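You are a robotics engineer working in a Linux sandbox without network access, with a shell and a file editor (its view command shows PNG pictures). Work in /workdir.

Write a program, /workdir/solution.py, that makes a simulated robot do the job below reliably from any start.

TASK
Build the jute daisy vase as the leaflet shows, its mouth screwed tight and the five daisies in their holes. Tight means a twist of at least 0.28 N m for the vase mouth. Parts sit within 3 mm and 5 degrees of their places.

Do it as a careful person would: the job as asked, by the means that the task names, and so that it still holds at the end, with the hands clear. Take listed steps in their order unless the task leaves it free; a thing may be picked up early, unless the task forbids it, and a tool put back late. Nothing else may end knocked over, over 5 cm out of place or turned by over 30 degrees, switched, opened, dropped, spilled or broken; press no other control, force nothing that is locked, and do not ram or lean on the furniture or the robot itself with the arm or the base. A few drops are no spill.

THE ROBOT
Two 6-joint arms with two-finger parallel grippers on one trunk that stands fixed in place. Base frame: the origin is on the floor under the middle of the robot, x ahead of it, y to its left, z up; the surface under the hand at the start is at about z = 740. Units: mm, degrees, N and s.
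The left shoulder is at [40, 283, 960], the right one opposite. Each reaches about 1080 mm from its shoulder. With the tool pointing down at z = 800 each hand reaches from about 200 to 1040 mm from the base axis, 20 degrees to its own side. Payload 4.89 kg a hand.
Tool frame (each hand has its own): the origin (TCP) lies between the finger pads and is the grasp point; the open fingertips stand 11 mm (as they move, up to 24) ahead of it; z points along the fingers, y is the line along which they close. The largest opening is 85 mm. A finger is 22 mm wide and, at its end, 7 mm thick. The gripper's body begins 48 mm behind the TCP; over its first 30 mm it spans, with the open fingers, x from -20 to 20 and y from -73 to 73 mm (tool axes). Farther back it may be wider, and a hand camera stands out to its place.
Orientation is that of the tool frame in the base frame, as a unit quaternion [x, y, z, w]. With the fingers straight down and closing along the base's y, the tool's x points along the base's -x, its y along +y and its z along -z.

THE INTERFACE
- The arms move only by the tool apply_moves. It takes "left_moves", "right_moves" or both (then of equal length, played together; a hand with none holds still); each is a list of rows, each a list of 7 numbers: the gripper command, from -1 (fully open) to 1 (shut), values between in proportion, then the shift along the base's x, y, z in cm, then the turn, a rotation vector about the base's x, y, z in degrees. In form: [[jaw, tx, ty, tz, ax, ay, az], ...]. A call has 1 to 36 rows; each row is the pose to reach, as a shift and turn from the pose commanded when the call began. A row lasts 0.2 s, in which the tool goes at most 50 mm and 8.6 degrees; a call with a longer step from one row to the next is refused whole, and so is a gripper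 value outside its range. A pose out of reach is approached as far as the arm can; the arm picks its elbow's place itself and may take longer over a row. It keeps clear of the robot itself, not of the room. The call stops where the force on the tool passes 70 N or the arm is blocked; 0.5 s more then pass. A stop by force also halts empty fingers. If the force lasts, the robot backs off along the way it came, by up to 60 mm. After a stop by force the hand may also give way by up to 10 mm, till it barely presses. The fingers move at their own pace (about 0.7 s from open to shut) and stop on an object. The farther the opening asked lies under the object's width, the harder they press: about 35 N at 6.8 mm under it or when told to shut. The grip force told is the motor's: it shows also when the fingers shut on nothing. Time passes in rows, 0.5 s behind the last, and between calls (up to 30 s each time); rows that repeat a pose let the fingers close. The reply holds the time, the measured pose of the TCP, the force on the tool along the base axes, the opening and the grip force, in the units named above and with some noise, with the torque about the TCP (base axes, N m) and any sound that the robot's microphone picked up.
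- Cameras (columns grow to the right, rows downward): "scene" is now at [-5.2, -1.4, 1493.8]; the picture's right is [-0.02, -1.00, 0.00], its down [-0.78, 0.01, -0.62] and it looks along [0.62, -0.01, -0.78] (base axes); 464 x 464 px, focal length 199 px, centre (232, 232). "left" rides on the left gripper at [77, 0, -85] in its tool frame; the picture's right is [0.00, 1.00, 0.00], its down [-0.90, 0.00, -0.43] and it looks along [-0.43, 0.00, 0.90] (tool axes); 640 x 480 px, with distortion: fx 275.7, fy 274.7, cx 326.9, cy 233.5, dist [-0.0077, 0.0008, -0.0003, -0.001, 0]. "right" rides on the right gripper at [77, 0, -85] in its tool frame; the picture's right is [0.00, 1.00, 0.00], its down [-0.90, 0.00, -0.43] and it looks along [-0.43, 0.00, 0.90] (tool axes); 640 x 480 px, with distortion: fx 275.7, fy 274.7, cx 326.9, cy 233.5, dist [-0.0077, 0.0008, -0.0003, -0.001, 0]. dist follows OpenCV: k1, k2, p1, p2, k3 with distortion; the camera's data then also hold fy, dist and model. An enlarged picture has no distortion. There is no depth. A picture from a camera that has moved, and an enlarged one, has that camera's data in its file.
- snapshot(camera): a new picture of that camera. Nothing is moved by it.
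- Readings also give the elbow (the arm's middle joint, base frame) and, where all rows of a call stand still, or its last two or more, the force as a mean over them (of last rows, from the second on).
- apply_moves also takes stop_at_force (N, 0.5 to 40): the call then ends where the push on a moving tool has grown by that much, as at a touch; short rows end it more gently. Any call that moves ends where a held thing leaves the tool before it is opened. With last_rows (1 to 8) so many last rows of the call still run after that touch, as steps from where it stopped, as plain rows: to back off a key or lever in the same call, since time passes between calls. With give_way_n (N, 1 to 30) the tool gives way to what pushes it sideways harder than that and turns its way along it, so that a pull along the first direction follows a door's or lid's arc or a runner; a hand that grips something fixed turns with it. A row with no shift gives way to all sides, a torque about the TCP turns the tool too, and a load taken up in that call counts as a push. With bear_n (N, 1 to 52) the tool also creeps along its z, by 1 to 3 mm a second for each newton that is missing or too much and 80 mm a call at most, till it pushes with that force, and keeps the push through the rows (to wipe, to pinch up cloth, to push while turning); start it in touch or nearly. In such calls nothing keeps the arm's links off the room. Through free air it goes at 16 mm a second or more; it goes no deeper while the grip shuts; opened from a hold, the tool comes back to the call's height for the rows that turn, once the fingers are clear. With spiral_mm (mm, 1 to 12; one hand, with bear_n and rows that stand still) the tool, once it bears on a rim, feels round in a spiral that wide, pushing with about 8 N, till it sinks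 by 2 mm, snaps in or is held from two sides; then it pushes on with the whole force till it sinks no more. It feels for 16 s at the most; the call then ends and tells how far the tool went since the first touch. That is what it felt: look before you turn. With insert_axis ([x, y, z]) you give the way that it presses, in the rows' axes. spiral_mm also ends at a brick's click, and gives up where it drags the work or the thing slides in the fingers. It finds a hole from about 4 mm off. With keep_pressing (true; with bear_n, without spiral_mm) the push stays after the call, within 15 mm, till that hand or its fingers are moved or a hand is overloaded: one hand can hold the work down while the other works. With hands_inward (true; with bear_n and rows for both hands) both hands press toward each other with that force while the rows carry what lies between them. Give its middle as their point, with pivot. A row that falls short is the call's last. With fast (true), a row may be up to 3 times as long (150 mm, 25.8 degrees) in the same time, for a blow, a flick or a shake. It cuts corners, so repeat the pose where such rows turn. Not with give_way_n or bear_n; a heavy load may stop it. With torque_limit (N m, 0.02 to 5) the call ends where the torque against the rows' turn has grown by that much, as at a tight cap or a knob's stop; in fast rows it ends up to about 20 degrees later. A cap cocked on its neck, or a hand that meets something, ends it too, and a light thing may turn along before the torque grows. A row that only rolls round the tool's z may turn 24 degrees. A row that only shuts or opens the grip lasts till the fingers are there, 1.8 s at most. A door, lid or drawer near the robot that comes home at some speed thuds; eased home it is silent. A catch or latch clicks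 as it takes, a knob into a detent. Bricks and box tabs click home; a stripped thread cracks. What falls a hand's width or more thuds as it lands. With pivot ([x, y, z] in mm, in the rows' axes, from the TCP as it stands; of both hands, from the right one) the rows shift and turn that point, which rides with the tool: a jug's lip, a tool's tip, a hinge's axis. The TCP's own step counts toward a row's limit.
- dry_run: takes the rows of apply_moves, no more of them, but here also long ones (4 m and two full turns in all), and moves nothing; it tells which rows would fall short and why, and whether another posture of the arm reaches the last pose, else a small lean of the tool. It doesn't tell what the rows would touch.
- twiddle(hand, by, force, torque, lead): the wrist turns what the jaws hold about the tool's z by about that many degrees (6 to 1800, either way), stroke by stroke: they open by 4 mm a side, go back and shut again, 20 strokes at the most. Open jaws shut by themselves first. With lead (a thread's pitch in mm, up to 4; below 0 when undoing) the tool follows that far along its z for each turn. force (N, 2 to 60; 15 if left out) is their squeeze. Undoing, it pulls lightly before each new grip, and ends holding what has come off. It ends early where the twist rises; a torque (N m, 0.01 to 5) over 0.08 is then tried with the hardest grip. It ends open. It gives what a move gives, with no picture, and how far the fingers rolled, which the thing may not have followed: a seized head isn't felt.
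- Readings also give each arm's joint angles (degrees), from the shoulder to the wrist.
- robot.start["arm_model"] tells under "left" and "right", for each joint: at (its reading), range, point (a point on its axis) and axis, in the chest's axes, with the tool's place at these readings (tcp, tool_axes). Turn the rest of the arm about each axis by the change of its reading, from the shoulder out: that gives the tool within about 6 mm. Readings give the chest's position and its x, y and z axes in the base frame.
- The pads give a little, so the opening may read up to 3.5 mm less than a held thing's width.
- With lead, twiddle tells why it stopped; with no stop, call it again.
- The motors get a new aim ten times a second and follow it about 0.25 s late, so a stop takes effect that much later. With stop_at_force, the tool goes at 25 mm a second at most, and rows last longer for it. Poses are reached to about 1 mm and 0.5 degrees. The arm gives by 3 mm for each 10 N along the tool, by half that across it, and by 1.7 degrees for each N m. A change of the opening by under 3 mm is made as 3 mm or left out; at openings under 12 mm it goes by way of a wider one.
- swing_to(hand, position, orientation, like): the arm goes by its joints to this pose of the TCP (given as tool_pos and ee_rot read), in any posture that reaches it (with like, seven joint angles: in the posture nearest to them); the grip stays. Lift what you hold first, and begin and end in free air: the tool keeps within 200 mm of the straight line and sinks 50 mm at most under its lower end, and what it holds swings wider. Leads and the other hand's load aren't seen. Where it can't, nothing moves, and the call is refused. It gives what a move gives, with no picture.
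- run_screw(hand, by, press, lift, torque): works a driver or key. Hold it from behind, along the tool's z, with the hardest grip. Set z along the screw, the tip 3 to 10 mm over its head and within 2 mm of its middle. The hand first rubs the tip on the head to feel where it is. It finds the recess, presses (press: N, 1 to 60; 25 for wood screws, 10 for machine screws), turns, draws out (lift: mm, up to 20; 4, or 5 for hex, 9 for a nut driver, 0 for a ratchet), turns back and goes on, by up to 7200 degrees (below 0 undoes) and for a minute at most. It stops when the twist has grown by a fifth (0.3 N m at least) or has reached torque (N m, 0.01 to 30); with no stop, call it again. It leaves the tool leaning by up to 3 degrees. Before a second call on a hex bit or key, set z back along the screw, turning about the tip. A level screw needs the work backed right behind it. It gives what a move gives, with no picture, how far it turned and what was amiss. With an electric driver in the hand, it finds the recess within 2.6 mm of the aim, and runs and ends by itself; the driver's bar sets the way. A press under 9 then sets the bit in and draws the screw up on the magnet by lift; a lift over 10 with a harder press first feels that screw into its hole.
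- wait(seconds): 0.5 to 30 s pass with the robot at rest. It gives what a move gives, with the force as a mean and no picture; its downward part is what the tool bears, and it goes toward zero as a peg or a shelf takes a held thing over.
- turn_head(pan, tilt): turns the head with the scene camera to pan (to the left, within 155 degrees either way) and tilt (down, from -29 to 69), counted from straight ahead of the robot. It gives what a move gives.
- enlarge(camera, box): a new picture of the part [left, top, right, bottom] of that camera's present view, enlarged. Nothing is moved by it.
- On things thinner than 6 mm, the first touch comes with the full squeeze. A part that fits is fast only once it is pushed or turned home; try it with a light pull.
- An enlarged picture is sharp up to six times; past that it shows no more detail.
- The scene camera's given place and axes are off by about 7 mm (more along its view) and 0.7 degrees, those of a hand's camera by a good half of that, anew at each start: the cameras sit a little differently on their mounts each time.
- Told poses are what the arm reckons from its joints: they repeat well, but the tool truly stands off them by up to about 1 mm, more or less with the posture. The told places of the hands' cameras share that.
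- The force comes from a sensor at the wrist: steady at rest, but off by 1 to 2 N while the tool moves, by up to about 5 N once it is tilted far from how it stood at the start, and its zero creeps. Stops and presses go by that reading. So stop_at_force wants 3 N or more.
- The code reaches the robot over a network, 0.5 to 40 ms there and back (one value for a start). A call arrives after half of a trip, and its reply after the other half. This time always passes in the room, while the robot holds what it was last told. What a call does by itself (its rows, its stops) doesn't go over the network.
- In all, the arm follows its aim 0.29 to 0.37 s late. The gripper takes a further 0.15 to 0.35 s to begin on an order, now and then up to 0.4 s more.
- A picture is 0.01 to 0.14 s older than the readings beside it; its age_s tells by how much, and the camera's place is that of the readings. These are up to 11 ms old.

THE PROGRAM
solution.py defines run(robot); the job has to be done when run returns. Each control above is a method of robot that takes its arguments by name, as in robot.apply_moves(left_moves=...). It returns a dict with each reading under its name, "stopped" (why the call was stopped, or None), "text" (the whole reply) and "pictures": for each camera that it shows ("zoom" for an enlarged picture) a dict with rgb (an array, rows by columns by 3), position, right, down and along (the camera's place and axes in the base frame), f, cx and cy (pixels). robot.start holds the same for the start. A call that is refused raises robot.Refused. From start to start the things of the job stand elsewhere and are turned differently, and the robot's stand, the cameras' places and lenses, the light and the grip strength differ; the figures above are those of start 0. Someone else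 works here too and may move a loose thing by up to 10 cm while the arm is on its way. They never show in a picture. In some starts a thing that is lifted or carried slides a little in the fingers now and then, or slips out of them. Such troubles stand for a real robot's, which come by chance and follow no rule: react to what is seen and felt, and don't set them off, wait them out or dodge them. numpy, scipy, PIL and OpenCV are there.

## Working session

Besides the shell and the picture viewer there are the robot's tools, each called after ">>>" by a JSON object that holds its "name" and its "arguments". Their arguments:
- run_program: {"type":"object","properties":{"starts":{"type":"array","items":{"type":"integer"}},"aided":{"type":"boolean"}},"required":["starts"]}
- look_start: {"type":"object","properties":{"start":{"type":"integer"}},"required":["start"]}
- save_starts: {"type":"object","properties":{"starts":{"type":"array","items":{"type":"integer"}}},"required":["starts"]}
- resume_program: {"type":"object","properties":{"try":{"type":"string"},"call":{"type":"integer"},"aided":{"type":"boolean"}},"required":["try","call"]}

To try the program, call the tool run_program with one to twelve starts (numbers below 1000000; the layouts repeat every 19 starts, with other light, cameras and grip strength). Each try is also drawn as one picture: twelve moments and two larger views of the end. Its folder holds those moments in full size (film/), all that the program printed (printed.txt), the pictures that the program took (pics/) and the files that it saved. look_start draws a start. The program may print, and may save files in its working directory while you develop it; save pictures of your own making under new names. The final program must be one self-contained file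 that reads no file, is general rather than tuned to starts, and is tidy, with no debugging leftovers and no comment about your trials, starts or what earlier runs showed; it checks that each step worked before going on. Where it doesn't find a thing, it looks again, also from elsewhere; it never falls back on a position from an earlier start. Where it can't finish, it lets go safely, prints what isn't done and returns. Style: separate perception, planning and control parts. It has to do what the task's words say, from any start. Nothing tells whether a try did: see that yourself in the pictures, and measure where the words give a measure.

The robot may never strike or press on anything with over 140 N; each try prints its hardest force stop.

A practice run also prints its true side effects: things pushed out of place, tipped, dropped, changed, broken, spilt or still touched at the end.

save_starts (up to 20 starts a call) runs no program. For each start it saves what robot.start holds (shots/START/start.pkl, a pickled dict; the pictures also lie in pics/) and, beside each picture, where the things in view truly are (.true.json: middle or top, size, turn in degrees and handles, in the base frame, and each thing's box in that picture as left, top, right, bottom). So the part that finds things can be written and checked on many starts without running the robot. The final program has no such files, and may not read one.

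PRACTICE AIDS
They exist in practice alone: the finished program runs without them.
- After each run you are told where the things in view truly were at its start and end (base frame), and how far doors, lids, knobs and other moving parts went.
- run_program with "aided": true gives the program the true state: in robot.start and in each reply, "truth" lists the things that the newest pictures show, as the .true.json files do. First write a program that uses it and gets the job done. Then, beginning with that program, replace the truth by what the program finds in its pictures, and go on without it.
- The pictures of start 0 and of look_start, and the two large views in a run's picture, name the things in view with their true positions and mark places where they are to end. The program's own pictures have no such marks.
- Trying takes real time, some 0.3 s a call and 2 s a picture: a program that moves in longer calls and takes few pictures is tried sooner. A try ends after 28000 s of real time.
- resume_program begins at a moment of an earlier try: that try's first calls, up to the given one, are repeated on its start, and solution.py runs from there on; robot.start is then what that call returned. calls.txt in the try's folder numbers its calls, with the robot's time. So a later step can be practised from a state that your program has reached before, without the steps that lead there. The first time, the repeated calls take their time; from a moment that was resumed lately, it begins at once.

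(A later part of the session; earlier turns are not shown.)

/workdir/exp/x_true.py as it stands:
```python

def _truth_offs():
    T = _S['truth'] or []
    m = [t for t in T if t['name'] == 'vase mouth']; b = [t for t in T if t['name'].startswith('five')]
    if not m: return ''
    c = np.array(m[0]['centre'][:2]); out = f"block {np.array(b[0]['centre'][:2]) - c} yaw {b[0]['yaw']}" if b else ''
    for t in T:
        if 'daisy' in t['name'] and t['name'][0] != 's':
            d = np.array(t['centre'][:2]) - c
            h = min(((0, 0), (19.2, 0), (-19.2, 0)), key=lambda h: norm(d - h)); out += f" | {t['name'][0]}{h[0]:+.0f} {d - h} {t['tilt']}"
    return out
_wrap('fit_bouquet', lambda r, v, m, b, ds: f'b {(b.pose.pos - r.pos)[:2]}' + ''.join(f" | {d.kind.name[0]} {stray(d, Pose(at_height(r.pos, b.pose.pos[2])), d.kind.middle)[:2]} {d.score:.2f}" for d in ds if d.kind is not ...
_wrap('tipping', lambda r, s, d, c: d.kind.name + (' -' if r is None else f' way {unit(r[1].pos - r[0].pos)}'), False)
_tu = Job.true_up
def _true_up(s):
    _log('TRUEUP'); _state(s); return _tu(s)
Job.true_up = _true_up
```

```bash
cd /workdir && cat src/70_job.py
```

```text
# ======================================================================================
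# The job
# ======================================================================================

TIGHT = 0.28            # N m, as the task asks
TIGHTEN_TO = 0.7        # the mouth rubs on the rings before it is home, so the twist is taken well past that
SWEEP_SHIFTS = ((0, 0), (-200, 0), (60, 40), (-30, 260), (-220, 260))
PASSES = 16             # at building a part in or at setting things right, for each part


class Job:
    def __init__(self, robot):
        self.troubles = (Trouble, robot.Refused, ValueError)    # the last: pictures that give a fit nothing to go on
        self.arms = {side: Arm(robot, side) for side in (LEFT, RIGHT)}
        self.head = Head(robot)
        self.world = None
        self.side = LEFT    # of the arm that was last at work
        self.ready = False  # whether the fixtures are found and the cameras calibrated
        self.stale = False  # whether the loose parts may have moved since they were listed
        self.tried = None   # the grasp that was last planned
        self.astray = False  # whether a part was taken up and has not been accounted for since

    # ---- getting about ----

    def travel(self, arm, goal):
        gap = arm.gap if arm.held else max(arm.gap, arm.asked_gap)
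        rows = find_way(self.world, arm.side, arm.pose, goal, gap, arm.held)
        if rows is None:
            raise Trouble("there is no free way")
        if arm.play(rows):
            raise Trouble("the arm was stopped on its way")

    def park(self, arm):
        if norm(arm.pose.pos - home(arm.side).pos) < 20:
            return
        if self.world is None:
            arm.move(home(arm.side))
        else:
            self.travel(arm, home(arm.side))

    def use(self, side):
        self.park(self.arms[-side])
        self.side = side
        return self.arms[side]

    def back_off(self, arm):
        """Draws an empty hand back along its fingers, then any hand up till it and its load are clear."""
        if arm.held is None:
            back = arm.pose @ Pose(-APPROACH * Z)
            now, then = clearances(self.world, Posture(arm.side, [arm.pose, back]), arm.gap).min(1)
            if then > min(now, 0):
                arm.move(back, 20.0)
        options = [arm.pose.shifted(lift * Z) for lift in range(0, 181, 10)]
        gap = arm.gap if arm.held else MAX_GAP
        free = clearances(self.world, Posture(arm.side, options), gap, load=arm.held).min(1) > 12
        if not free[0]:
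            arm.move(options[np.argmax(free) if free.any() else 5], 20.0)

    # ---- looking round ----

    def sweep(self, shift=(0, 0)):
        """Pictures of the table from both hands; the pattern may be shifted ahead and outward."""
        views = []
        for side in (self.side, -self.side):
            arm = self.use(side)
            arm.asked_gap = MAX_GAP
            for pose in survey_poses(side, self.world.board([shift[0], side * shift[1], 0])):
                pose = nearest_free(self.world, side, pose, MAX_GAP)
                if pose is not None:
                    self.travel(arm, pose)
                    views.append(arm.look())
        return views

    def take_stock(self):
        """Finds the board, the post, the leaflet and the parts, and calibrates the cameras on the way."""
        for arm in self.arms.values():
            self.park(arm)
        table = Box((450, -520, TABLE_Z), (950, 520, TABLE_Z)).surface()
        for points in (table, table * [1.2, 2, 1]):
            overview = self.head.look(points)
            rough = find_board([overview], (700, 0), (320, 400), range(-30, 31, 5))
            if rough is not None:
                break
        else:
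            raise Unfinished("the board is not in sight")
        self.world = World(rough, Part(POST, rough.shifted(POST_HEIGHT * Z)))
        views = self.sweep()
        calibrate(views, rough(plane_grid([30, 0, 6], (230, 480), 0.8)))
        for arm in self.arms.values():
            refine_by_fingers(arm.camera, [view for view in views if view.camera is arm.camera])
        for view in views:
            view.pose = view.told @ view.camera.correction
        yaw = signed_angle(X, rough.rot[:, 0], Z)
        board = fit_board(views, find_board(views, rough.pos, (50, 50), yaw + np.arange(-6, 7, 2)) or rough)
        align_scene_camera(overview, board, rough)
        for camera in (self.head.camera, *(arm.camera for arm in self.arms.values())):
            measure_blue(camera, [view for view in (overview, *views) if view.camera is camera], board)
        post = fit_part(views, POST, board.shifted(POST_HEIGHT * Z), [2, 2, 0, 0, 0, 0], (4, 3, 2, 1))
        self.world, self.ready, self.stale = World(board, post), True, False
        self.list_parts(views)

    def list_parts(self, views, shift=(0, 0), lost=None):
        """Adds what a sweep shows to what is known of the loose parts."""
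        world = self.world
        world.leaflet = world.leaflet or find_leaflet(views, world.board)
        wanted = [step.kind for step in world.steps_left()]
        centre, reach = world.board([shift[0] - 25, 0, 0]), (245, 500 + shift[1])
        found = find_parts(views, replace(world, loose=[]), wanted, centre, reach, lost)
        world.loose = choose(found + world.loose, wanted)

    def search(self, kind, glimpsed=()):
        """Looks over the table again, and farther out till all parts of this kind show. Tells whether they do."""
        for part in self.world.loose:
            part.score = FAINT
        self.world.loose += glimpsed
        wanted = sum(step.kind is kind for step in self.world.steps_left())
        for shift in SWEEP_SHIFTS:
            self.list_parts(self.sweep(shift), shift, kind)
            if sum(part.kind is kind and part.score > SURE for part in self.world.loose) >= wanted:
                return True
        return False

    def look_from_two_sides(self, arm, part, tool):
        """Two pictures of a part, from near a tool pose."""
        arm.asked_gap = MAX_GAP
        poses = look_poses(self.world, arm.side, tool, part.pose(part.kind.middle * Z), MAX_GAP)
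        if poses is None:
            raise Trouble("there is no room to look at it")
        views = []
        for pose in sorted(poses, key=lambda p: norm(p.pos - arm.pose.pos)):
            self.travel(arm, pose)
            views.append(arm.look(np.vstack(part.hulls(30))))
        return views

    def look_at_vase(self, arm, part):
        """Pictures of a part on or over the vase, from the hand and from the head.

        Once the block is in, both are set right by it.
        """
        blocks = [other for other in self.world.built if other.kind is BLOCK]
        points = np.vstack([hull for other in (part, *blocks) for hull in other.hulls(10 if blocks else 20)])
        views = [arm.look(points), self.head.look(points)]
        views[1].hide_hand(arm.pose, arm.gap)
        for block, (view, bare) in product(blocks, zip(views, without(views, part.hulls(1.5) + self.world.flowers()))):
            view.pose = view.pose.shifted(-block_offset(bare, block))
        return views

    # ---- picking up and putting down ----

    def choose_move(self, step):
        """The part to take next and how: one of the step's kind, or else one that lies in its way."""
        world, sides = self.world, [self.side, -self.side]
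        if not any(part.kind is step.kind for part in world.loose):
            self.search(step.kind)
        wanted = [part for part in world.loose if part.kind is step.kind]
        if not wanted:
            raise Unfinished(f"no {step.kind.name} is to be found")
        plans = [(part, plan) for part in wanted for plan in [plan_move(world, step, part, sides)] if plan]
        if plans:
            return min(plans, key=lambda pair: pair[1].grasp.cost + 10 * (not pair[1].builds))
        points = np.vstack(wanted[0].hulls())
        for part in sorted(world.loose, key=lambda other: other.distance(points).min())[1:3]:
            if part.distance(points).min() < 60 and (plan := plan_move(world, None, part, sides)):
                return part, plan
        world.failed.clear()
        raise Trouble("there is no room to grasp it")

    def pick(self, arm, part, grasp):
        arm.set_gap(grasp.opening)
        self.travel(arm, grasp.tool @ Pose(-APPROACH * Z))
        if not is_there(arm.look(np.vstack(part.hulls(20))), part):
            self.world.loose.remove(part)
            raise Trouble("it has been moved")
        touched = arm.feel(grasp.tool, 7.0)
        if touched and norm(arm.pose.pos - grasp.tool.pos) > 2.5:
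            raise Trouble("the fingers met something on their way")
        if not arm.grip(grasp.width, part.kind.pinch):
            arm.set_gap(grasp.opening)
            raise Trouble("the fingers did not close on it")
        arm.held = Part(part.kind, arm.pose.inverse() @ part.pose)
        self.world.loose.remove(part)
        self.astray = True
        arm.move(arm.pose.shifted(30 * Z), 10.0)
        self.back_off(arm)

    def set_down(self, arm, tool=None):
        """Lowers the held part to a tool pose, or else onto what lies under it, and lets it go."""
        arm.feel(tool or Pose(at_height(arm.pose.pos, TABLE_Z), arm.pose.rot), 4.0)
        part = Part(arm.held.kind, arm.pose @ arm.held.pose, SURE)
        arm.release(10)
        self.world.loose.append(part)
        self.astray = False
        self.back_off(arm)

    def put_down(self, arm):
        """Lays the held part on a free spot, if there is a way to one."""
        world, held = self.world, arm.held
        for goal in (goal for handy in (True, False) for goal in rest_poses(world, arm.side, held, arm.gap, handy)):
            tool = goal @ held.pose.inverse()
            if find_way(world, arm.side, arm.pose, tool.shifted(25 * Z), arm.gap, held):
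                self.travel(arm, tool.shifted(25 * Z))
                self.set_down(arm, tool)
                return
        self.set_down(arm)
        raise Trouble("there was no way to a free spot")

    # ---- building in ----

    def see_held_daisy(self, arm, slide, swing):
        views = self.look_at_vase(arm, Part(arm.held.kind, arm.pose @ arm.held.pose))
        return fit_held_daisy(without(views, self.world.flowers()), arm.held, arm.pose, arm.gap, slide, swing)

    def measure(self, arm, base):
        """Sees how the held part sits in the fingers, against the thing that it goes on.

        Returns how far the part's lower end was from where it was thought to be.
        """
        held = arm.held
        expected = Part(held.kind, arm.pose @ held.pose)
        if held.kind.shape == "daisy":
            seen = self.see_held_daisy(arm, 12, 42)
        else:
            view = arm.look(np.vstack([*expected.hulls(8), base.hulls(6)[0]]))
            found = fit_base(without([view], expected.hulls(1.5))[0], base)
            base.pose = found.pose if found.score > 0.3 else base.pose
            seen = fit_held([view], held, arm.pose, arm.gap)
        if seen.score < SURE:
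            raise Trouble("it can't be made out in the fingers")
        held.pose = arm.pose.inverse() @ seen.pose
        return norm(seen.pose(held.kind.bottom * Z) - expected.pose(held.kind.bottom * Z))

    def line_up(self, arm, step):
        """Brings the held part just over its way in. Returns its seat."""
        world, held, base = self.world, arm.held, self.world.base_of(step)
        for _ in range(3):
            seat = seat_spin(world, arm.side, held, free_seat(world, step), arm.roll, -0.5)
            if seat is None:
                raise Trouble("it sits askew in the fingers")
            place, tool = base.pose.inverse() @ seat, seat @ held.pose.inverse()
            self.travel(arm, tool.shifted(hover_shift(world, held.kind, seat, tool)))
            if self.measure(arm, base) < 5:
                break
        entry = base.pose @ place.shifted((base.kind.top + 5 - place.pos[2] - held.kind.bottom) * Z)
        tool = entry @ held.pose.inverse()
        arm.move(Pose(at_height(tool.pos, arm.pose.pos[2]), tool.rot), 15.0)
        if held.kind is not TALL:   # its way down leads between the other heads, which would hide its stem
            arm.feel(tool, 5.0)
        if held.kind in (SHORT, MIDDLING):
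            seen = self.see_held_daisy(arm, 3, 3)
            if seen.score > SURE:
                held.pose = arm.pose.inverse() @ seen.pose
                arm.move(entry @ held.pose.inverse())
        return base.pose @ place

    def slide_down(self, arm, seat):
        """Takes a ring down the post as far as the hand can follow. Tells whether it went on.

        The grip flattens the ring, and the post's cone makes it round again.
        """
        ring, tool = arm.held.kind, seat @ arm.held.pose.inverse()
        entered = tool.shifted((self.world.post.pose.pos[2] - 9 - seat.pos[2] - ring.bottom) * Z)
        if arm.creep(entered, 15.0):
            arm.feel_round(12, 3)
            if arm.pose.pos[2] > entered.pos[2] + 1:
                return False
        low = tool.pos[2] + lowest_stand(self.world, arm.side, tool, 2 * ring.radius + 8)
        for _ in range(3):
            arm.feel(Pose(at_height(arm.aim, low), tool.rot), 20.0)
            if arm.pose.pos[2] < low + 4:
                break
            arm.feel_round(12, 2)
        arm.release(8)
        return True

    def set_on(self, arm, seat):
        """Sets the mouth or the block into its seat. Tells whether it got there."""
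        tool = seat @ arm.held.pose.inverse()
        arm.creep(arm.pose.shifted(-4 * Z), 6.0)
        for _ in range(2):
            arm.feel(tool.shifted(-2.5 * Z), 6.0)
            if arm.pose.pos[2] < tool.pos[2] + 1.5:
                arm.release(10)
                return True
            arm.feel_round(8, 3)
            tool = Pose(at_height(arm.pose.pos, tool.pos[2]), tool.rot)
        return False

    def plant(self, arm, seat):
        """Lowers a daisy's stem into its hole. Tells whether it met the hole's bottom."""
        kind, tool = arm.held.kind, seat @ arm.held.pose.inverse()
        if kind is TALL and not arm.probe(tool.shifted(widest_pass(self.world, seat) + (HOLE_DEPTH + 8) * Z)):
            return False
        entered = arm.probe(tool.shifted((HOLE_DEPTH - 5) * Z))
        landed = entered and any(arm.feel(entered.shifted(-(HOLE_DEPTH + more) * Z), 4.0) for more in (0, 6))
        if not landed or arm.pose.pos[2] > tool.pos[2] + 6:
            return False
        arm.release(12 if kind is TALL else 7)
        if kind is TALL:    # it leans too far if it settles in a corner of its hole, so the pads centre it once more
            for spare in (1, 12):
                arm.set_gap(2 * kind.radius + spare)
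        return True

    def insert(self, arm, step):
        seat_it = {"ring": self.slide_down, "daisy": self.plant}.get(step.kind.shape, self.set_on)
        for _ in range(3):
            if seat_it(arm, self.line_up(arm, step)):
                return
            arm.move(arm.pose.shifted(8 * Z), 4.0)
            self.back_off(arm)
        raise Trouble("it does not go in")

    def tighten(self, arm, rise):
        """Screws the mouth down stroke by stroke from so far up its thread, till it bears the twist."""
        cup, post = MOUTH.bodies[0], self.world.post.pose
        width = 2 * cup.radius
        grip = post(((cup.low + cup.high) / 2 - TIP_DEPTHS["mouth"][0] + tip_ahead(width)) * Z)
        left, borne = rise / THREAD_PITCH * 360, 0.0
        arm.asked_gap = width + 10
        while borne < TIGHTEN_TO and left > -500:
            level = Pose(grip + max(left, 0) / 360 * THREAD_PITCH * Z, turn_onto(arm.pose.axis, -Z) @ arm.pose.rot)
            arm.move(level @ Pose(rot=turn(Z, -arm.roll - STROKE_END)), 20.0)
            if not arm.grip(width, MOUTH.pinch):
                arm.release(20)
                raise Trouble("the fingers did not close on it")
            stroke = min(left - 50, 2 * STROKE_END)
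            if stroke < 5 or arm.screw(stroke, 20.0, TIGHT) or stroke < 2 * STROKE_END:
                borne = max(borne, arm.wind_up(TIGHTEN_TO))
            left -= max(arm.roll + STROKE_END, 60)
            arm.release(10)
        if borne < TIGHT + 0.05:
            raise Trouble("it does not get tight")
        print(f"The mouth is tight: it bore {borne:.2f} N m.")

    def see_seated(self, views, kind, seat):
        if kind.shape == "daisy":
            return fit_planted(views, kind, seat, self.world.built)
        if kind.shape == "ring":
            post = Cylinder(kind.top + 9, self.world.post.pose.pos[2] - seat.pos[2], 14.5)
            views = without(views, [seat(post.surface())])
        return fit_built(views, kind, seat)

    def count_in(self, seen, seat):
        pos = at_height(seen.pose.pos, seat.pos[2])
        axis = seen.pose.axis if seen.kind.shape == "daisy" else Z
        self.world.built.append(Part(seen.kind, Pose(pos, frame(axis, seen.pose.rot[:, 0]))))
        self.astray, self.world.failed = False, []

    def finish(self, arm, step, rise=THREAD_LENGTH):
        """Screws the part down if it is the mouth, draws the hand clear, and checks that the part sits right."""
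        seat = final_seat(self.world, step)
        with self.world.reserved(step.kind, seat) as part:
            if step.kind is MOUTH:
                self.tighten(arm, rise)
            self.back_off(arm)
            seen = self.see_seated(self.look_at_vase(arm, part), step.kind, seat)
        if not sits_in(seen, seat):
            raise Trouble("it does not sit in its place")
        self.count_in(seen, seat)

    # ---- truing up ----

    def see_bouquet(self, arm, daisies):
        """Measures the daisies in their holes. Returns the pose of a block that would sit dead centre."""
        mouth, block = (next(part for part in self.world.built if part.kind is kind) for kind in (MOUTH, BLOCK))
        points, views = np.vstack([hull for part in (mouth, *daisies) for hull in part.hulls(4)]), []
        arm.asked_gap = MAX_GAP
        for pose in side_poses(arm.side, block.pose(35 * Z)):
            self.travel(arm, pose)
            views.append(arm.look(points))
        axis = fit_bouquet(views, mouth, block, daisies)
        return Pose(at_height(axis.pos, block.pose.pos[2]), self.world.post.pose.rot)

    def tip(self, arm, start, end):
        self.travel(arm, start.shifted(45 * Z))
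        if not arm.feel(start, 4.0):
            arm.feel(end, 4.0)
            arm.move(start, 10.0)
        arm.move(start.shifted(45 * Z), 20.0)

    def true_up(self):
        """The stems and the block have play. A daisy that leans the way the block is off is tipped the other way."""
        arm = self.use(nearer_side(self.world.post.pose.pos))
        daisies = [part for part in self.world.built if part.kind in DAISY_KINDS]
        for rounds_left in range(3, -1, -1):
            centred = self.see_bouquet(arm, daisies)
            pushes = [tipping(arm.side, daisy, centred) for daisy in daisies if daisy.kind is not SHORT]
            if not rounds_left or not any(pushes):
                break
            for push in filter(None, pushes):
                self.tip(arm, *push)
        worst = max(norm(stray(daisy, centred, daisy.kind.middle)) for daisy in daisies)
        print(f"The daisies stand within {worst:.1f} mm of their places.")

    # ---- the order of the work ----

    def advance(self, step):
        """Takes one part and builds it in, or moves it to a better spot."""
        world = self.world
        part, plan = self.choose_move(step)
        arm, self.tried = self.use(plan.grasp.side), plan.grasp
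        seen = refit(without(self.look_from_two_sides(arm, part, plan.grasp.tool), world.flowers()), part)
        if seen.score < SURE:
            world.loose.remove(part)
            raise Trouble("it is not where it was")
        part.pose = seen.pose
        if seen.kind is not part.kind:
            for other in world.loose:
                other.kind = part.kind if other.kind is seen.kind else other.kind
            part.kind = seen.kind
            return
        plan = plan_move(world, step if part.kind is step.kind else None, part, [arm.side], plan.grasp.tool)
        if plan is None:
            world.failed.append(self.tried)
            return
        self.tried = plan.grasp
        self.pick(arm, part, plan.grasp)
        if plan.builds:
            self.insert(arm, step)
            self.finish(arm, step)
        else:
            self.put_down(arm)

    def inspect(self, step):
        """Looks for a part that has got away: in its seat first, then on the vase and on the table.

        If it shows only faintly in its seat, it counts as being there when it is nowhere else.
        """
        world, kind = self.world, step.kind
        seat, above = final_seat(world, step), THREAD_LENGTH * (kind is MOUTH)
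        with world.reserved(kind, seat) as part:
            self.back_off(self.arms[self.side])
            arm = self.use(nearer_side(seat.pos))
            views = self.look_from_two_sides(arm, part, Pose(seat.pos, DOWN))[:1] + self.look_at_vase(arm, part)
            seen = self.see_seated(views, kind, seat)
            if not sits_in(seen, seat, above):
                caught = fit_caught(views, replace(world, unsure=[]), kind)
                found = self.search(kind, [caught] if caught.score > SURE else [])
                if found or not sits_in(seen, seat, above, doubt=0.15):
                    self.astray = False
                    return
            if kind is MOUTH:
                self.travel(self.use(arm.side), Pose(seat.pos + 70 * Z, DOWN))
        if kind is MOUTH:
            self.finish(arm, step, seen.pose.pos[2] - seat.pos[2])
        else:
            self.count_in(seen, seat)

    def let_go(self, arm):
        self.back_off(arm)
        if arm.held is not None:
            self.put_down(arm)

    def recover(self, step):
        """After trouble: frees the hand and finds out where the parts are."""
        arm = self.arms[self.side]
        if self.tried is not None:
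            self.world.failed.append(self.tried)
            self.tried = None
        if arm.held is not None or not self.astray:
            self.let_go(arm)
        if self.astray:
            self.inspect(step)
        else:
            self.search(step.kind)
        self.stale = False

    def build(self):
        passes = Counter()
        while not self.ready or self.world.steps_left():
            step = self.world.steps_left()[0] if self.ready else STEPS[0]
            passes[step.kind] += 1
            if passes[step.kind] > PASSES * STEPS.count(step):
                raise Unfinished(f"the {step.kind.name} could not be built in")
            try:
                if not self.ready:
                    self.take_stock()
                elif self.stale:
                    self.recover(step)
                else:
                    self.advance(step)
            except self.troubles as trouble:
                print(f"{step.kind.name}: {trouble}; looking again.")
                self.stale = True
        try:
            self.true_up()
        except self.troubles as trouble:
            print(f"The daisies could not be trued up: {trouble}.")
            self.stale = True

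    def leave(self):
        """Ends with both hands empty and clear of the work."""
        arm = self.arms[self.side]
        with suppress(*self.troubles):
            if self.world and (self.stale or arm.held is not None):
                self.let_go(arm)
        with suppress(*self.troubles):
            if arm.held is not None:
                self.set_down(arm)
        for arm in self.arms.values():
            with suppress(*self.troubles):
                self.park(arm)


def run(robot):
    job = Job(robot)
    try:
        job.build()
        print("The vase is built.")
    except Unfinished as reason:
        left = ", ".join(step.kind.name for step in (job.world.steps_left() if job.world else STEPS))
        print(f"Stopped, as {reason}. Not built in: {left}.")
    job.leave()
```

```bash
cd /workdir && cp solution.py final_051.py && cp -r src src_051 && ./build.sh exp/log.py exp/x_true.py && sed -n 80,140p exp/log.py; cat src/24_world.py; cat src/50_motion.py
```

```text
2530 solution.py
    return o
_RESUME = None
_stock = Job.take_stock
def _take_stock(s):
    if _RESUME is None: return _stock(s)
    import base64
    w, s.side, cams = _pk.loads(base64.b64decode(_RESUME[1])); s.world = _unpack(w); s.ready = True
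    for c in (s.head.camera, *(a.camera for a in s.arms.values())): c.correction, c.blue = _unpack(cams[c.name][0]), cams[c.name][1]
    for a in s.arms.values(): a.asked_gap = a.gap
Job.take_stock = _take_stock
def _state(job):
    _pk.dump((_pack(job.world), job.side, {c.name: (_pack(c.correction), c.blue) for c in (job.head.camera, *(a.camera for a in job.arms.values()))}), open(f"s{_S['n']:03d}.pkl", 'wb'))
_adv = Job.advance
def _advance(s, step):
    _log('STEP', step.kind.name); _state(s); return _adv(s, step)
Job.advance = _advance
_run = run
def run(robot):
    r = _Robot(robot)
    if _RESUME: _S['n'] = _RESUME[0]; r.start = r.wait(seconds=0.5)
    try: _run(r)
    except Exception: print(_tb.format_exc()[-900:])
@dataclass(eq=False)
class World:
    """What the robot knows of the table: the fixtures, the loose parts and the parts built in."""
    board: Pose
    post: Part
    leaflet: Pose = None
    loose: list = field(default_factory=list)
    built: list = field(default_factory=list)
    failed: list = field(default_factory=list)      # grasps that have led to trouble in the present step
    unsure: list = field(default_factory=list)      # parts that may or may not be in their seats

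    def steps_left(self):
        steps = list(STEPS)
        for part in self.built:
            steps.remove(next(step for step in steps if step.kind is part.kind))
        return steps

    def base_of(self, step):
        return next(part for part in [self.post, *self.built] if part.kind is step.base)

    def vase_top(self):
        return max(part.pose.pos[2] + part.kind.top for part in [self.post, *self.built])

    def grounded(self, points):
        """The points on the board or the table that lie under the given ones."""
        on_board = np.all(np.abs(self.board.local(points)[..., :2]) < BOARD.high[:2], -1)
        return points * [1, 1, 0] + np.where(on_board, BOARD_Z, TABLE_Z)[..., None] * Z

    def flowers(self):
        """The hulls of the daisies that stand in the vase."""
        return [hull for part in self.built if part.kind in DAISY_KINDS for hull in part.hulls(1)]

    @contextmanager
    def reserved(self, kind, seat):
        """Keeps the hands clear of a seat in which a part may be."""
        part = Part(kind, seat)
        self.unsure.append(part)
        try:
            yield part
        finally:
            self.unsure.remove(part)

    def leaflet_face(self):
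        return self.leaflet @ Pose(rot=turn(Y, LEAFLET_LEAN))

    def fixture_hulls(self):
        hulls = [self.board(box.surface()) for box in (NEST, RACK)]
        return hulls if self.leaflet is None else [*hulls, self.leaflet_face()(LEAFLET.surface(30))]

    def fixture_distances(self, points):
        local = self.board.local(points)
        distances = [np.minimum(points[..., 2] - TABLE_Z, BOARD.distance(local)), NEST.distance(local),
                     RACK.distance(local), Cylinder(-POST_HEIGHT, 0, 14).distance(self.post.pose.local(points))]
        if self.leaflet is not None:
            distances += [LEAFLET.distance(self.leaflet_face().local(points)),
                          WALL_BEHIND_LEAFLET - self.leaflet.local(points)[..., 0]]
        return distances

    def distances(self, points, without=()):
        """How far the points are from each thing; parts that are far from all of them are left out."""
        flat = points.reshape(-1, 3)
        around = Box(flat.min(0, initial=np.inf), flat.max(0, initial=-np.inf))
        near = [part for part in self.loose + self.built + self.unsure if part not in without
                and around.distance(part.pose.pos) < 30 + max(part.kind.radius + 5, -part.kind.bottom)]
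        return np.array(self.fixture_distances(points) + [part.distance(points) for part in near])

    def distance(self, points, without=()):
        return self.distances(points, without).min(0)


# ======================================================================================
# Planning: the arm's reach, clearances and routes
# ======================================================================================

LEFT, RIGHT = 1, -1
DOWN = frame(-Z, -X)
UPPER_ARM, FOREARM, WRIST_OFFSET, WRIST_LINK, TOOL_LENGTH = 425.0, 392.2, 133.9, 99.7, 242.0
ROLL_LIMIT = 171.0
ROW_SHIFT, ROW_TURN = 45.0, 8.0
WIDE_BERTH = 18.0


def shoulder(side):
    return np.array([60.0, 420.0 * side, 960.0])


def nearer_side(point):
    return LEFT if point[1] > 0 else RIGHT


class Posture:
    """How an arm stands, elbow up, for each of some tool poses."""

    def __init__(self, side, poses):
        self.pos, self.rot = np.array([p.pos for p in poses]), np.array([p.rot for p in poses])
        axis = self.rot[:, :, 2]
        wrist = self.pos - TOOL_LENGTH * axis
        dx, dy, _ = (wrist - shoulder(side)).T
        yaw = np.arctan2(dy, dx) + np.arcsin(side * WRIST_OFFSET / np.maximum(np.hypot(dx, dy), WRIST_OFFSET))
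        forward = np.column_stack([np.cos(yaw), np.sin(yaw), 0 * yaw])
        sideways = np.cross(Z, forward)
        self.link = unit(np.cross(axis, sideways) + 1e-9)
        self.roll = np.degrees(np.arctan2(np.sum(np.cross(self.rot[:, :, 0], self.link) * axis, 1),
                                          -np.sum(self.rot[:, :, 0] * self.link, 1)))
        joint = wrist - WRIST_LINK * self.link
        out, up = np.sum((joint - shoulder(side)) * forward, 1), joint[:, 2] - shoulder(side)[2]
        self.stretch = np.hypot(out, up)
        self.reachable = ((out > 150) & (self.stretch < UPPER_ARM + FOREARM - 8) & (np.abs(self.roll) < ROLL_LIMIT)
                          & (np.abs(np.sum(axis * sideways, 1)) < 0.95))
        cosine = (FOREARM ** 2 + self.stretch ** 2 - UPPER_ARM ** 2) / (2 * FOREARM * self.stretch)
        slope = (np.arctan2(up, out) - np.arccos(np.clip(cosine, -1, 1)))[:, None]
        to_elbow, outer = -np.cos(slope) * forward - np.sin(slope) * Z, joint + 127 * side * sideways
        self.knuckles = np.stack([wrist + 55 * axis, wrist, wrist - 25 * axis, joint, (joint + outer) / 2, outer,
                                  outer + 90 * to_elbow, outer + 180 * to_elbow], 1)


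@lru_cache(maxsize=16)
def hand_points(gap):
    """Points on the fingers and on the rest of the hand, in the tool frame."""
    fingers = [box.surface(7.5 if k < 4 else 13) for k, box in enumerate(finger_boxes(gap))]
    palm = plane_grid(HAND_BOXES[0].high[2] * Z, (10, 10), 10).reshape(-1, 3)
    return np.vstack(fingers), np.vstack([palm, *(box.surface(20) for box in HAND_BOXES)])


def clearances(world, posture, gap, without=(), load=None):
    """For each pose, a row with its distances from the things around."""
    def placed(points):
        return points @ posture.rot.transpose(0, 2, 1) + posture.pos[:, None]

    fingers, body = hand_points(round(gap))
    rows = [world.distances(placed(fingers), without).min(2), world.distances(placed(body), without).min(2) - 2,
            world.distances(posture.knuckles, without).min(2) - 65]
    if load is not None:
        rows.append(world.distances(placed(np.vstack(load.hulls())), without).min(2))
    return np.vstack(rows).T


def room(world, side, poses, gap, without=(), load=None):
    """The least clearance of each pose; far below zero if the arm can't reach it."""
    posture = Posture(side, poses)
    return np.where(posture.reachable, clearances(world, posture, gap, without, load).min(1), -999.0)


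def glide(side, start, goal, shift=ROW_SHIFT):
    """Rows along a straight line, turning the way that keeps the last joint within its range."""
    rolls = Posture(side, [start, goal]).roll

    def between(count):
        shares = np.arange(1, count + 1) / count
        poses = [Pose(start.pos + t * (goal.pos - start.pos), frame(start.axis + t * (goal.axis - start.axis)))
                 for t in shares]
        spins = rolls[0] + shares * (rolls[1] - rolls[0]) - Posture(side, poses).roll
        return [pose @ Pose(rot=turn(Z, spin)) for pose, spin in zip(poses, spins)]

    rough = [start] + between(10)
    angle = 10 * max(turn_between(a.rot, b.rot) for a, b in zip(rough, rough[1:]))
    return between(int(max(norm(goal.pos - start.pos) / shift, angle / ROW_TURN)) + 1)


def rest_of(side, poses, now):
    """The rows that are left of a way on which the tool has halted."""
    nearest = np.argmin([norm(pose.pos - now.pos) + 5 * turn_between(pose.rot, now.rot) for pose in poses])
    return glide(side, now, poses[nearest], 20.0) + poses[nearest + 1:]


def home(side):
    """Where a hand waits, out of the other's way."""
    return Pose([440, 530 * side, 1050], DOWN)


def exits(side, pose):
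    """Ways to leave a pose, as a first rise and then a level shift toward the arm's shoulder or side."""
    inward = unit(at_height(shoulder(side) - pose.pos, 0))
    shifts = (0 * inward, 60 * inward, 130 * inward, 220 * inward, 110 * side * Y, 90 * inward + 150 * side * Y)
    return list(product((40, 0), shifts))


def way_out(pose, height, rise, shift):
    return [pose, Pose(at_height(pose.pos, min(pose.pos[2] + rise, height)), pose.rot),
            Pose(at_height(pose.pos, height) + shift, pose.rot)]


def route(world, side, start, goal, gap, load=None):
    """Rows that take the tool clear of everything to the goal, or None.

    The clearance asked for grows with the distance from either end.
    """
    margins = room(world, side, [start, goal], gap, load=load) - 1.5
    checked = {}

    def is_free(a, b, growth):
        key = (a.pos.tobytes(), b.pos.tobytes(), a.rot.tobytes(), b.rot.tobytes())
        if key not in checked:
            rows = glide(side, a, b, 12.0)
            checked[key] = (room(world, side, rows, gap, load=load),
                            norm(np.array([row.pos for row in rows])[:, None] - [start.pos, goal.pos]))
        free, away = checked[key]
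        return np.all(free > np.clip((margins + growth * away).min(1), -20, WIDE_BERTH))

    def detour(option):
        lift, *ends = option
        return 2 * lift + sum(norm(shift) + 3 * (40 - rise) for rise, shift in ends)

    ways = [[start, goal]]
    for lift, out, back in sorted(product((0, 35, 70, 110, 160), exits(side, start), exits(side, goal)), key=detour):
        height = max(start.pos[2], goal.pos[2]) + lift
        ways.append(way_out(start, height, *out) + way_out(goal, height, *back)[::-1])
    for growth, way in product((0.25, 0), ways):
        legs = [(a, b) for a, b in zip(way, way[1:]) if np.any(a.pos != b.pos) or np.any(a.rot != b.rot)]
        if all(is_free(a, b, growth) for a, b in sorted(legs, key=lambda leg: np.any(leg[0].rot != leg[1].rot))):
            return [pose for a, b in legs for pose in (*glide(side, a, b), b)] or [goal]
    return None


def roomier_poses(world, side, pose, gap, load):
    """A few poses with more room, to which the tool can go straight from a tight spot."""
    least = min(room(world, side, [pose], gap, load=load)[0], WIDE_BERTH) - 1.5
    ends = []
    for way in filter(any, product((-1, 0, 1), repeat=3)):
        line = [pose.shifted(length * unit(way)) for length in range(12, 150, 12)]
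        free = room(world, side, line, gap, load=load)
        free *= np.minimum.accumulate(free) > least
        ends.append((free.max(), line[np.argmax(free)]))
    return [end for free, end in sorted(ends, key=lambda entry: -entry[0])[:3] if free > 0]


def find_way(world, side, start, goal, gap, load):
    """A route to the goal; if need be, one by way of a roomier place or of the hand's home."""
    def stopovers():
        yield []
        for pose in roomier_poses(world, side, start, gap, load):
            yield [pose]
        yield [home(side)]

    for stops in stopovers():
        legs = [route(world, side, a, b, gap, load) for a, b in zip([start, *stops], [*stops, goal])]
        if all(legs):
            return sum(legs, [])
    return None


def can_get_to(world, side, pose, gap):
    return route(world, side, home(side), pose, gap) is not None


def nearest_free(world, side, pose, gap, margin=20.0):
    """The pose itself or one shifted up, back or toward the arm's own side, that has room."""
    shifts = sorted(product((0, -40, -80, -130), (0, 40 * side, 80 * side, 130 * side), (0, 30, 60, 100)), key=norm)
    options = [pose.shifted(np.array(shift, float)) for shift in shifts]
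    free = np.nonzero(room(world, side, options, gap) > margin)[0]
    return options[free[0]] if len(free) else None


def camera_pose(place, target, yaw):
    """The tool pose that has the camera at a place, with the target in the part of its picture that is free."""
    rot = turn(Z, yaw) @ DOWN
    rot = turn_onto(rot @ turn(Y, -7) @ Z, target - place) @ rot
    return Pose(place - rot @ MOUNT.pos, rot)


def survey_poses(side, centre):
    """Four views over one half of the board, from all its sides."""
    views = (((10, 400), (0, 300), -90), ((-130, 310), (-25, 290), 0),
             ((-130, 70), (-25, 100), 0), ((10, 90), (0, 170), 90))
    return [camera_pose(centre + [place[0], side * place[1], 320], centre + [aim[0], side * aim[1], 0], side * yaw)
            for place, aim, yaw in views]


def side_poses(side, target):
    """Two views of the bouquet at right angles, in which no stem hides another."""
    return [camera_pose(target - 135 * heading(yaw) + 100 * Z, target, yaw) for yaw in (-68 * side, 22 * side)]


def look_poses(world, side, tool, target, gap):
    """Two poses near a tool pose, from which the camera sees the target from different sides."""
    options, costs = [], []
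    for upright, back, ahead, aside in product((0, 0.5, 1), (115, 160), (0, 45, -35), (-55, 0, 55)):
        rot = turn_onto(tool.axis, unit(tool.axis - upright * (tool.axis + Z))) @ tool.rot
        options.append(Pose(target - rot @ [ahead, aside, back], rot))
        costs.append(12 * abs(upright - 0.5) + 0.3 * (back - 115) + 0.3 * abs(ahead))
    eyes = np.array([option(MOUNT.pos) for option in options])
    sight = target + unit(eyes - target)[:, None] * np.linspace(35, 190, 16)[:, None]
    costs = np.array(costs) + 60 * (world.distance(sight).min(1) < 14) + 999 * (room(world, side, options, gap) < 15)
    costs += 0.5 * np.maximum(Posture(side, options).stretch - 770, 0)
    worth = 4 * np.minimum(angle_between((eyes - target)[:, None], eyes - target), 28) - costs - costs[:, None]
    for _ in range(6):
        pair = np.unravel_index(np.argmax(worth), worth.shape)
        if worth[pair] < -500:
            break
        barred = [k for k in pair if not can_get_to(world, side, options[k], gap)]
        if not barred:
            return [options[k] for k in pair]
        worth[barred] = worth[:, barred] = -999
    return None
```

>>> {"name": "run_program", "arguments": {"starts": [1006], "aided": true}}

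```text
start 1006: the program ran to its end; ended at 845 s after 516 calls; force stops 0; side effects: none; picture: runs/052_start1006/film.png
truly, at the start (base frame, mm): green wound ring middle [743.0, 142.0, 758.0], turned 25.0 degrees; cream wound ring middle [876.0, 218.0, 758.0], turned 92.0 degrees; red wound ring middle [675.0, 273.0, 758.0], turned 123.0 degrees; beige wound ring middle [865.0, 89.0, 758.0], turned 86.0 degrees; purple wound ring middle [684.0, 24.0, 758.0], turned 73.0 degrees; five-hole stem block middle [739.0, -145.0, 762.0], turned 148.0 degrees; short twine daisy middle [873.0, -261.0, 764.0], turned -169.0 degrees; short twine daisy middle [875.0, 15.0, 756.0], turned 36.0 degrees; middling twine daisy middle [898.0, -66.0, 754.0], turned -65.0 degrees; middling twine daisy middle [667.0, -200.0, 754.0], turned 101.0 degrees; tall twine daisy middle [799.0, -43.0, 761.0], turned 128.0 degrees; vase mouth middle [725.0, -60.0, 764.0], turned -90.0 degrees; vase foot middle [775.0, 55.0, 812.0], turned -90.0 degrees; project board middle [775.0, 55.0, 756.0], turned -90.0 degrees
truly, at the end (base frame, mm): green wound ring middle [775.0, 56.0, 774.0], turned 20.0 degrees; cream wound ring middle [775.0, 55.0, 793.0], turned 75.0 degrees; red wound ring middle [776.0, 55.0, 812.0], turned 91.0 degrees; beige wound ring middle [775.0, 55.0, 831.0], turned 122.0 degrees; purple wound ring middle [775.0, 54.0, 850.0], turned 57.0 degrees; five-hole stem block middle [775.0, 56.0, 889.0], turned 92.0 degrees; short twine daisy middle [776.0, 36.0, 908.0], turned 171.0 degrees; short twine daisy middle [774.0, 75.0, 908.0], turned -33.0 degrees; middling twine daisy middle [755.0, 57.0, 919.0], turned 157.0 degrees; middling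 twine daisy middle [794.0, 55.0, 919.0], turned 165.0 degrees; tall twine daisy middle [774.0, 54.0, 931.0], turned -96.0 degrees; vase mouth middle [775.0, 55.0, 875.0], turned -151.0 degrees
[222] The mouth is tight: it bore 0.78 N m.
[417] tall pink daisy: it is not where it was; looking again.
[515] The daisies stand within 2.1 mm of their places.
[515] The vase is built.
```

```bash
cd /workdir && sed -n '/STEP tall/,/TRUEUP/p' runs/052_start1006/log.txt | grep -v "feel False\|block_offset" | cut -c1-200; ls runs/052_start1006/s*.pkl; ls runs/051_start1006/pics | tail -90 | head -40 | tr '\n' ' '; sed -n 1,16p runs/052_start1006/log.txt | cut -c1-160
```

```text
[397 659] STEP tall pink daisy
[397 659]   plan_move tall pink daisy side -1 builds False slant 80 lean 1 w 4.6 cost 5.7 (2.9s)
[401 668]   refit tall pink daisy at [833.42 -14.27 770.52] tilt 78.8 score 0.67 err [-0.9  -0.91  0.43] true tilt 79 yaw 128.0 moved 2.6 (0.1s)
[401 668]   plan_move tall pink daisy side -1 builds False slant 80 lean 1 w 4.6 cost 4.7 (1.6s)
[404 673]   is_there True 0.74 (0.0s)
[407 678]   grip True gap 3.6 of 4.6 squeeze 35.9
[413 690] STEP tall pink daisy
[413 690]   plan_move tall pink daisy side -1 builds True slant 70 lean 9 w 42.0 cost 1.0 (0.7s)
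[417 693]   refit tall pink daisy at [629.87  60.64 761.84] tilt 79.1 score 0.00 err [  0.88 -10.24   0.96] true tilt 79 yaw -22.0 moved 5.4 (0.1s)
[417 693] PRINT tall pink daisy: it is not where it was; looking again.
[435 723]   find_parts  (3.5s)
[452 756]   find_parts 
      tall pink daisy at [624.79  86.47 760.75] tilt 79.3 score 0.74 err [-0.55  1.03  0.01] true tilt 79 yaw -22.0 (3.5s)
[452 756] STEP tall pink daisy
[452 756]   plan_move tall pink daisy side 1 builds True slant 70 lean 9 w 42.0 cost 0.9 (0.6s)
[457 768]   refit tall pink daisy at [625.41  86.6  760.27] tilt 78.7 score 0.77 err [ 0.24  0.98 -0.92] true tilt 79 yaw -22.0 moved 0.8 (0.1s)
[457 768]   plan_move tall pink daisy side 1 builds True slant 70 lean 9 w 42.0 cost 0.9 (0.4s)
[460 771]   is_there True 0.79 (0.0s)
[463 777]   grip True gap 31.9 of 42.0 squeeze 10.9
[467 786]   fit_held_daisy tall pink daisy at [ 775.92   54.25 1065.96] tilt 0.3 score 0.83 err [ 0.93 -1.97 -0.04] true tilt 0 yaw -95.0 slid [-0.06  0.34  1.83] turned [-0.01 -0.09  0.04] (0.3s)
[491 807]    stop: stopped in row 1 (left hand): the force on the tool changed by as much as was asked; the commanded pose now lies on the row's line, as far along as th
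[491 807]   feel True left [-0.51 -0.42  1.9 ] F [-0.2  0.2 -0.4] gap 31.9 sq 10.7
[496 812]    stop: stopped in row 5 (left hand): the force on the tool changed by as much as was asked; the commanded pose now lies on the row's line, as far along as th
[496 812]   feel True left [0.08 0.17 4.48] F [-0.4  0.6 -0.3] gap 31.9 sq 11.0
[502 818]   fit_planted tall pink daisy at [774.14  50.17 978.74] tilt 3.9 score 0.52 err [ 0.33 -0.64  0.85] true tilt 3 yaw -96.0 off [-0.58 -5.92  0.24] (0.5s)
[502 818] TRUEUP
runs/052_start1006/s022.pkl
runs/052_start1006/s048.pkl
runs/052_start1006/s073.pkl
runs/052_start1006/s098.pkl
runs/052_start1006/s124.pkl
runs/052_start1006/s149.pkl
runs/052_start1006/s225.pkl
runs/052_start1006/s248.pkl
runs/052_start1006/s253.pkl
runs/052_start1006/s269.pkl
runs/052_start1006/s297.pkl
runs/052_start1006/s312.pkl
runs/052_start1006/s340.pkl
runs/052_start1006/s368.pkl
runs/052_start1006/s397.pkl
runs/052_start1006/s413.pkl
runs/052_start1006/s452.pkl
runs/052_start1006/s502.pkl
509_zoom.json 509_zoom.png 512_zoom.json 512_zoom.png 514_zoom.json 514_zoom.png 516_zoom.json 516_zoom.png 518_zoom.json 518_zoom.png 522_zoom.json 522_zoom.png 524_zoom.json 524_zoom.png 526_zoom.json 526_zoom.png 528_zoom.json 528_zoom.png 531_zoom.json 531_zoom.png 533_zoom.json 533_zoom.png 535_zoom.json 535_zoom.png 537_zoom.json 537_zoom.png 540_zoom.json 540_zoom.png 543_zoom.json 543_zoom.png 545_zoom.json 545_zoom.png 547_zoom.json 547_zoom.png 550_zoom.json 550_zoom.png 552_zoom.json 552_zoom.png 554_zoom.json 554_zoom.png [22 35]   find_parts 
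      stem block at [ 738.6  -144.72  760.8 ] tilt 0.3 score 0.82 err [-0.4   0.28 -1.2 ] true tilt 0 yaw 148.0
      beige ring at [865.32  89.93 758.1 ] tilt 1.6 score 0.76 err [0.32 0.93 0.1 ] true tilt 0 yaw 86.0
      cream ring at [875.82 218.66 758.84] tilt 1.9 score 0.68 err [-0.18  0.66  0.84] true tilt 0 yaw 92.0
      red ring at [675.56 273.57 758.37] tilt 0.4 score 0.68 err [0.56 0.57 0.37] true tilt 0 yaw 123.0
      vase mouth at [725.42 -59.01 763.48] tilt 0.6 score 0.65 err [ 0.42  0.99 -0.52] true tilt 0 yaw -90.0
      green ring at [742.72 142.56 758.55] tilt 1.2 score 0.65 err [-0.28  0.56  0.55] true tilt 0 yaw 25.0
      purple ring at [683.78  24.54 758.06] tilt 2.7 score 0.58 err [-0.22  0.54  0.06] true tilt 0 yaw 73.0
      middling white daisy at [869.07 -80.33 763.01] tilt 72.2 score 0.81 err [ 1.22 -0.1  -1.66] true tilt 72 yaw -65.0
      middling white daisy at [ 699.08 -193.45  763.06] tilt 73.9 score 0.77 err [-1.05  0.78 -0.65] true tilt 72 yaw 101.0
      short red daisy at [ 868.65 -238.5   761.5 ] tilt 89.0 score 0.74 err [ 0.43 -1.01 -2.92] true tilt 90 yaw -169.0
      tall pink daisy at [834.65 -12.86 768.66] tilt 79.4 score 0.72 err [ 0.32  0.38 -1.  ] true tilt 79 yaw 128.0
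      short red daisy at [855.58  26.   763.06] tilt 70.6 score 0.65 err [ 0.52  0.28 -0.9 ] true tilt 70 yaw 36.0 (10.0s)
[22 35] STEP green ring
[22 35]   plan_move green ring side 1 builds True slant 0 lean 1 w 47.0 cost 1.0 (1.0s)
[27 60]   refit green ring at [743.63 142.49 757.41] tilt 0.4 score 0.87 err [ 0.63  0.49 -0.59] true tilt 0 yaw 25.0 moved 1.5 (0.2s)
```

```bash
cd /workdir && cat src/22_kit.py; tail -140 runs/051_start1006/calls.txt | cut -c1-120 | head -50
```

```text
@dataclass(frozen=True)
class Cylinder:
    """A cylinder along z, in the frame of the thing that it belongs to."""
    low: float
    high: float
    radius: float
    bevel: float = 0.0
    x: float = 0.0
    y: float = 0.0

    def distance(self, p):
        out = np.hypot(p[..., 0] - self.x, p[..., 1] - self.y) - self.radius
        return corner_distance(np.stack([out, np.maximum(self.low - p[..., 2], p[..., 2] - self.high)], -1))

    def surface(self, spacing=6.0):
        heights = np.linspace(self.low, self.high, int((self.high - self.low) / spacing) + 2)
        around = np.linspace(0, 360, max(4, int(2 * np.pi * self.radius / spacing)), endpoint=False)
        return np.array([self.radius * heading(a) + [self.x, self.y, z] for a in around for z in heights])


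@dataclass(frozen=True)
class Box:
    """A box along the axes of the thing that it belongs to, between two corners."""
    low: tuple
    high: tuple

    def distance(self, p):
        return corner_distance(np.maximum(np.subtract(self.low, p), np.subtract(p, self.high)))

    def surface(self, spacing=np.inf):
        """Points along the twelve edges."""
        ticks = [np.linspace(a, b, int((b - a) / spacing) + 2) for a, b in zip(self.low, self.high)]
        points = np.array(list(product(*ticks)))
        return points[np.sum((points == self.low) | (points == self.high), 1) >= 2]


def corner_distance(beyond):
    return norm(np.maximum(beyond, 0)) + np.minimum(beyond.max(-1), 0)


# ======================================================================================
# The kit and the robot's hand
# ======================================================================================

TABLE_Z = 740.0
BOARD_Z = TABLE_Z + 9


@dataclass(frozen=True)
class Kind:
    """A kind of part. Its z points up once it is built in; the first body is the one to grip."""
    name: str
    shape: str
    tint: tuple          # log red/green, log blue/green and log brightness, against the board's
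    bodies: tuple
    bores: tuple = ()

    @property
    def radius(self):
        return self.bodies[0].radius

    @property
    def soft(self):
        """Whether it gives between the fingers."""
        return self.shape in ("ring", "daisy")

    @property
    def pinch(self):
        """How far under its width the fingers are to shut."""
        return {"ring": 0.44 * self.radius, "daisy": 0.58 * self.radius}.get(self.shape, 10.0)

    @property
    def top(self):
        return max(body.high for body in self.bodies)

    @property
    def bottom(self):
        return min(body.low for body in self.bodies)

    @property
    def middle(self):
        return (self.top + self.bottom) / 2


def ring(name, diameter, tint):
    return Kind(f"{name} ring", "ring", tint, (Cylinder(-9.5, 9.5, diameter / 2, 2.3),), (Cylinder(-9.5, 9.5, 14.65),))


def daisy(name, diameter, length, tint):
    return Kind(f"{name} daisy", "daisy", tint,
                (Cylinder(-4.5, 4.5, diameter / 2, 0.7), Cylinder(4.5 - length, -4.5, 2.3)))


HOLE_DEPTH = 22.0
HOLE_SLOPE = 0.058      # of a stem that leans on a wall of its hole
HOLES = {"middle": (0, 0), "far": (19.2, 0), "near": (-19.2, 0), "left": (0, 19.2), "right": (0, -19.2)}
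RINGS = (ring("green", 47, (-0.05, -0.56, 0.03)), ring("cream", 55, (0.23, -0.25, 0.60)),
         ring("red", 59, (0.98, -0.25, -0.13)), ring("beige", 52, (0.34, -0.39, 0.32)),
         ring("purple", 43, (0.32, 0.09, 0.24)))
MOUTH = Kind("vase mouth", "mouth", (0.41, -0.44, 0.04), (Cylinder(-3, 15, 29.8, 1.0), Cylinder(-15, -3, 20)),
             (Cylinder(1, 15, 26.05), Cylinder(-15, 1, 14.6)))
BLOCK = Kind("stem block", "block", (0.30, -0.45, 0.52), (Cylinder(-13, 13, 25.15),),
             tuple(Cylinder(13 - HOLE_DEPTH, 13, 2.83, 0, *at) for at in HOLES.values()))
SHORT = daisy("short red", 29, 57, (1.02, -0.24, -0.40))
MIDDLING = daisy("middling white", 29, 79, (0.22, -0.21, 0.30))
TALL = daisy("tall pink", 42, 103, (0.64, -0.08, 0.00))
POST = Kind("post", "post", (0.17, -0.22, 0.74), (Cylinder(-15, -2.5, 13.5), Cylinder(-2.5, 0, 11)))
ROUND_KINDS = (*RINGS, MOUTH, BLOCK)
DAISY_KINDS = (SHORT, MIDDLING, TALL)
THREAD_LENGTH, THREAD_PITCH = 9.0, 3.0

# The board's frame lies in the middle of its top, the leaflet's in the middle of its lower edge.
BOARD = Box((-110, -330, -9), (110, 330, 0))
NEST = Box((-53, -53, 0), (53, 53, 16))
RACK = Box((42, -318, 0), (69, -84, 24))
RACK_HOLES = [(55, -201 + 48 * k) for k in range(-2, 3)]
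RACK_HOLE_DEPTH = 22.0
POST_HEIGHT = 126.0
LEAFLET = Box((0, -210, 0), (100, 210, 282))
LEAFLET_LEAN = 20.0
WALL_BEHIND_LEAFLET = 140.0


@dataclass(eq=False)
class Part:
    kind: Kind
    pose: Pose
    score: float = 0.0

    def distance(self, points):
        local = self.pose.local(points)
        return np.min([body.distance(local) for body in self.kind.bodies], 0)

    def hulls(self, grow=0.0):
        return [self.pose(Cylinder(b.low - grow, b.high + grow, b.radius + grow).surface()) for b in self.kind.bodies]


@dataclass(frozen=True)
class Step:
    """One part of the leaflet: what it is put on, and where it then sits in that thing's frame."""
    kind: Kind
    base: Kind
    places: tuple


def daisy_step(kind, *holes):
    return Step(kind, BLOCK, tuple((*HOLES[hole], BLOCK.bores[0].low - kind.bottom) for hole in holes))


STEPS = (*(Step(kind, POST, ((0, 0, -101 + 19 * k),)) for k, kind in enumerate(RINGS)),
         Step(MOUTH, POST, ((0, 0, THREAD_LENGTH),)), Step(BLOCK, MOUTH, ((0, 0, 14),)),
         *[daisy_step(SHORT, "left", "right")] * 2, *[daisy_step(MIDDLING, "far", "near")] * 2,
         daisy_step(TALL, "middle"))


def nearest_place(block, daisy):
    """Of the places that a daisy has in a block with this pose, the one that it is nearest to."""
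    seats = [block @ Pose(place) for step in STEPS if step.kind is daisy.kind for place in step.places]
    return min(seats, key=lambda seat: norm(seat.pos - daisy.pose.pos))


MAX_GAP = 85.0


def tip_ahead(gap):
    """How far the fingertips stand ahead of the TCP at this opening."""
    return np.sqrt(57.15 ** 2 - (gap / 2 - 4.9) ** 2) - 32.0


def finger_boxes(gap):
    """The two fingers in the tool frame, from their tips back."""
    y, z = gap / 2, tip_ahead(gap)
    steps = ((11, 7, 0, 6), (11, 13, 6, 28), (14, 22, 28, 40), (19, 32, 40, 62))
    return [Box((-x, min(s * y, s * (y + thick)), z - back), (x, max(s * y, s * (y + thick)), z - front))
            for x, thick, front, back in steps for s in (1, -1)]


HAND_BOXES = (Box((-20, -24, -70), (20, 24, -48)), Box((-20, -68, -90), (20, 68, -55)),
              Box((-37, -37, -160), (37, 37, -90)), Box((-54, -16, -122), (-31, 16, -80)),
              Box((64, -23, -116), (98, 23, -81)))


422 713.0 s apply_moves
423 713.0 s enlarge
424 716.3 s apply_moves
425 716.3 s enlarge
426 720.2 s apply_moves
427 723.9 s apply_moves
428 723.9 s enlarge
429 727.1 s apply_moves
430 727.1 s enlarge
431 729.2 s apply_moves
432 729.2 s enlarge
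433 732.5 s apply_moves
434 732.5 s enlarge
435 740.2 s apply_moves
436 745.7 s apply_moves
437 745.7 s enlarge
438 749.0 s apply_moves
439 749.0 s enlarge
440 751.1 s apply_moves
441 751.1 s enlarge
442 754.4 s apply_moves
443 754.4 s enlarge
444 758.1 s apply_moves
445 761.9 s apply_moves
446 761.9 s enlarge
447 765.2 s apply_moves
448 765.2 s enlarge
449 767.3 s apply_moves
450 767.3 s enlarge
451 770.6 s apply_moves
452 770.6 s enlarge
453 778.4 s apply_moves
454 783.9 s apply_moves
455 783.9 s enlarge
456 787.2 s apply_moves
457 787.2 s enlarge
458 789.3 s apply_moves
459 789.3 s enlarge
460 792.6 s apply_moves
461 792.6 s enlarge
462 796.5 s apply_moves
463 800.1 s apply_moves
464 800.1 s enlarge
465 803.4 s apply_moves
466 803.4 s enlarge
467 805.5 s apply_moves
468 805.5 s enlarge
469 808.8 s apply_moves
470 808.8 s enlarge
471 817.2 s apply_moves
```

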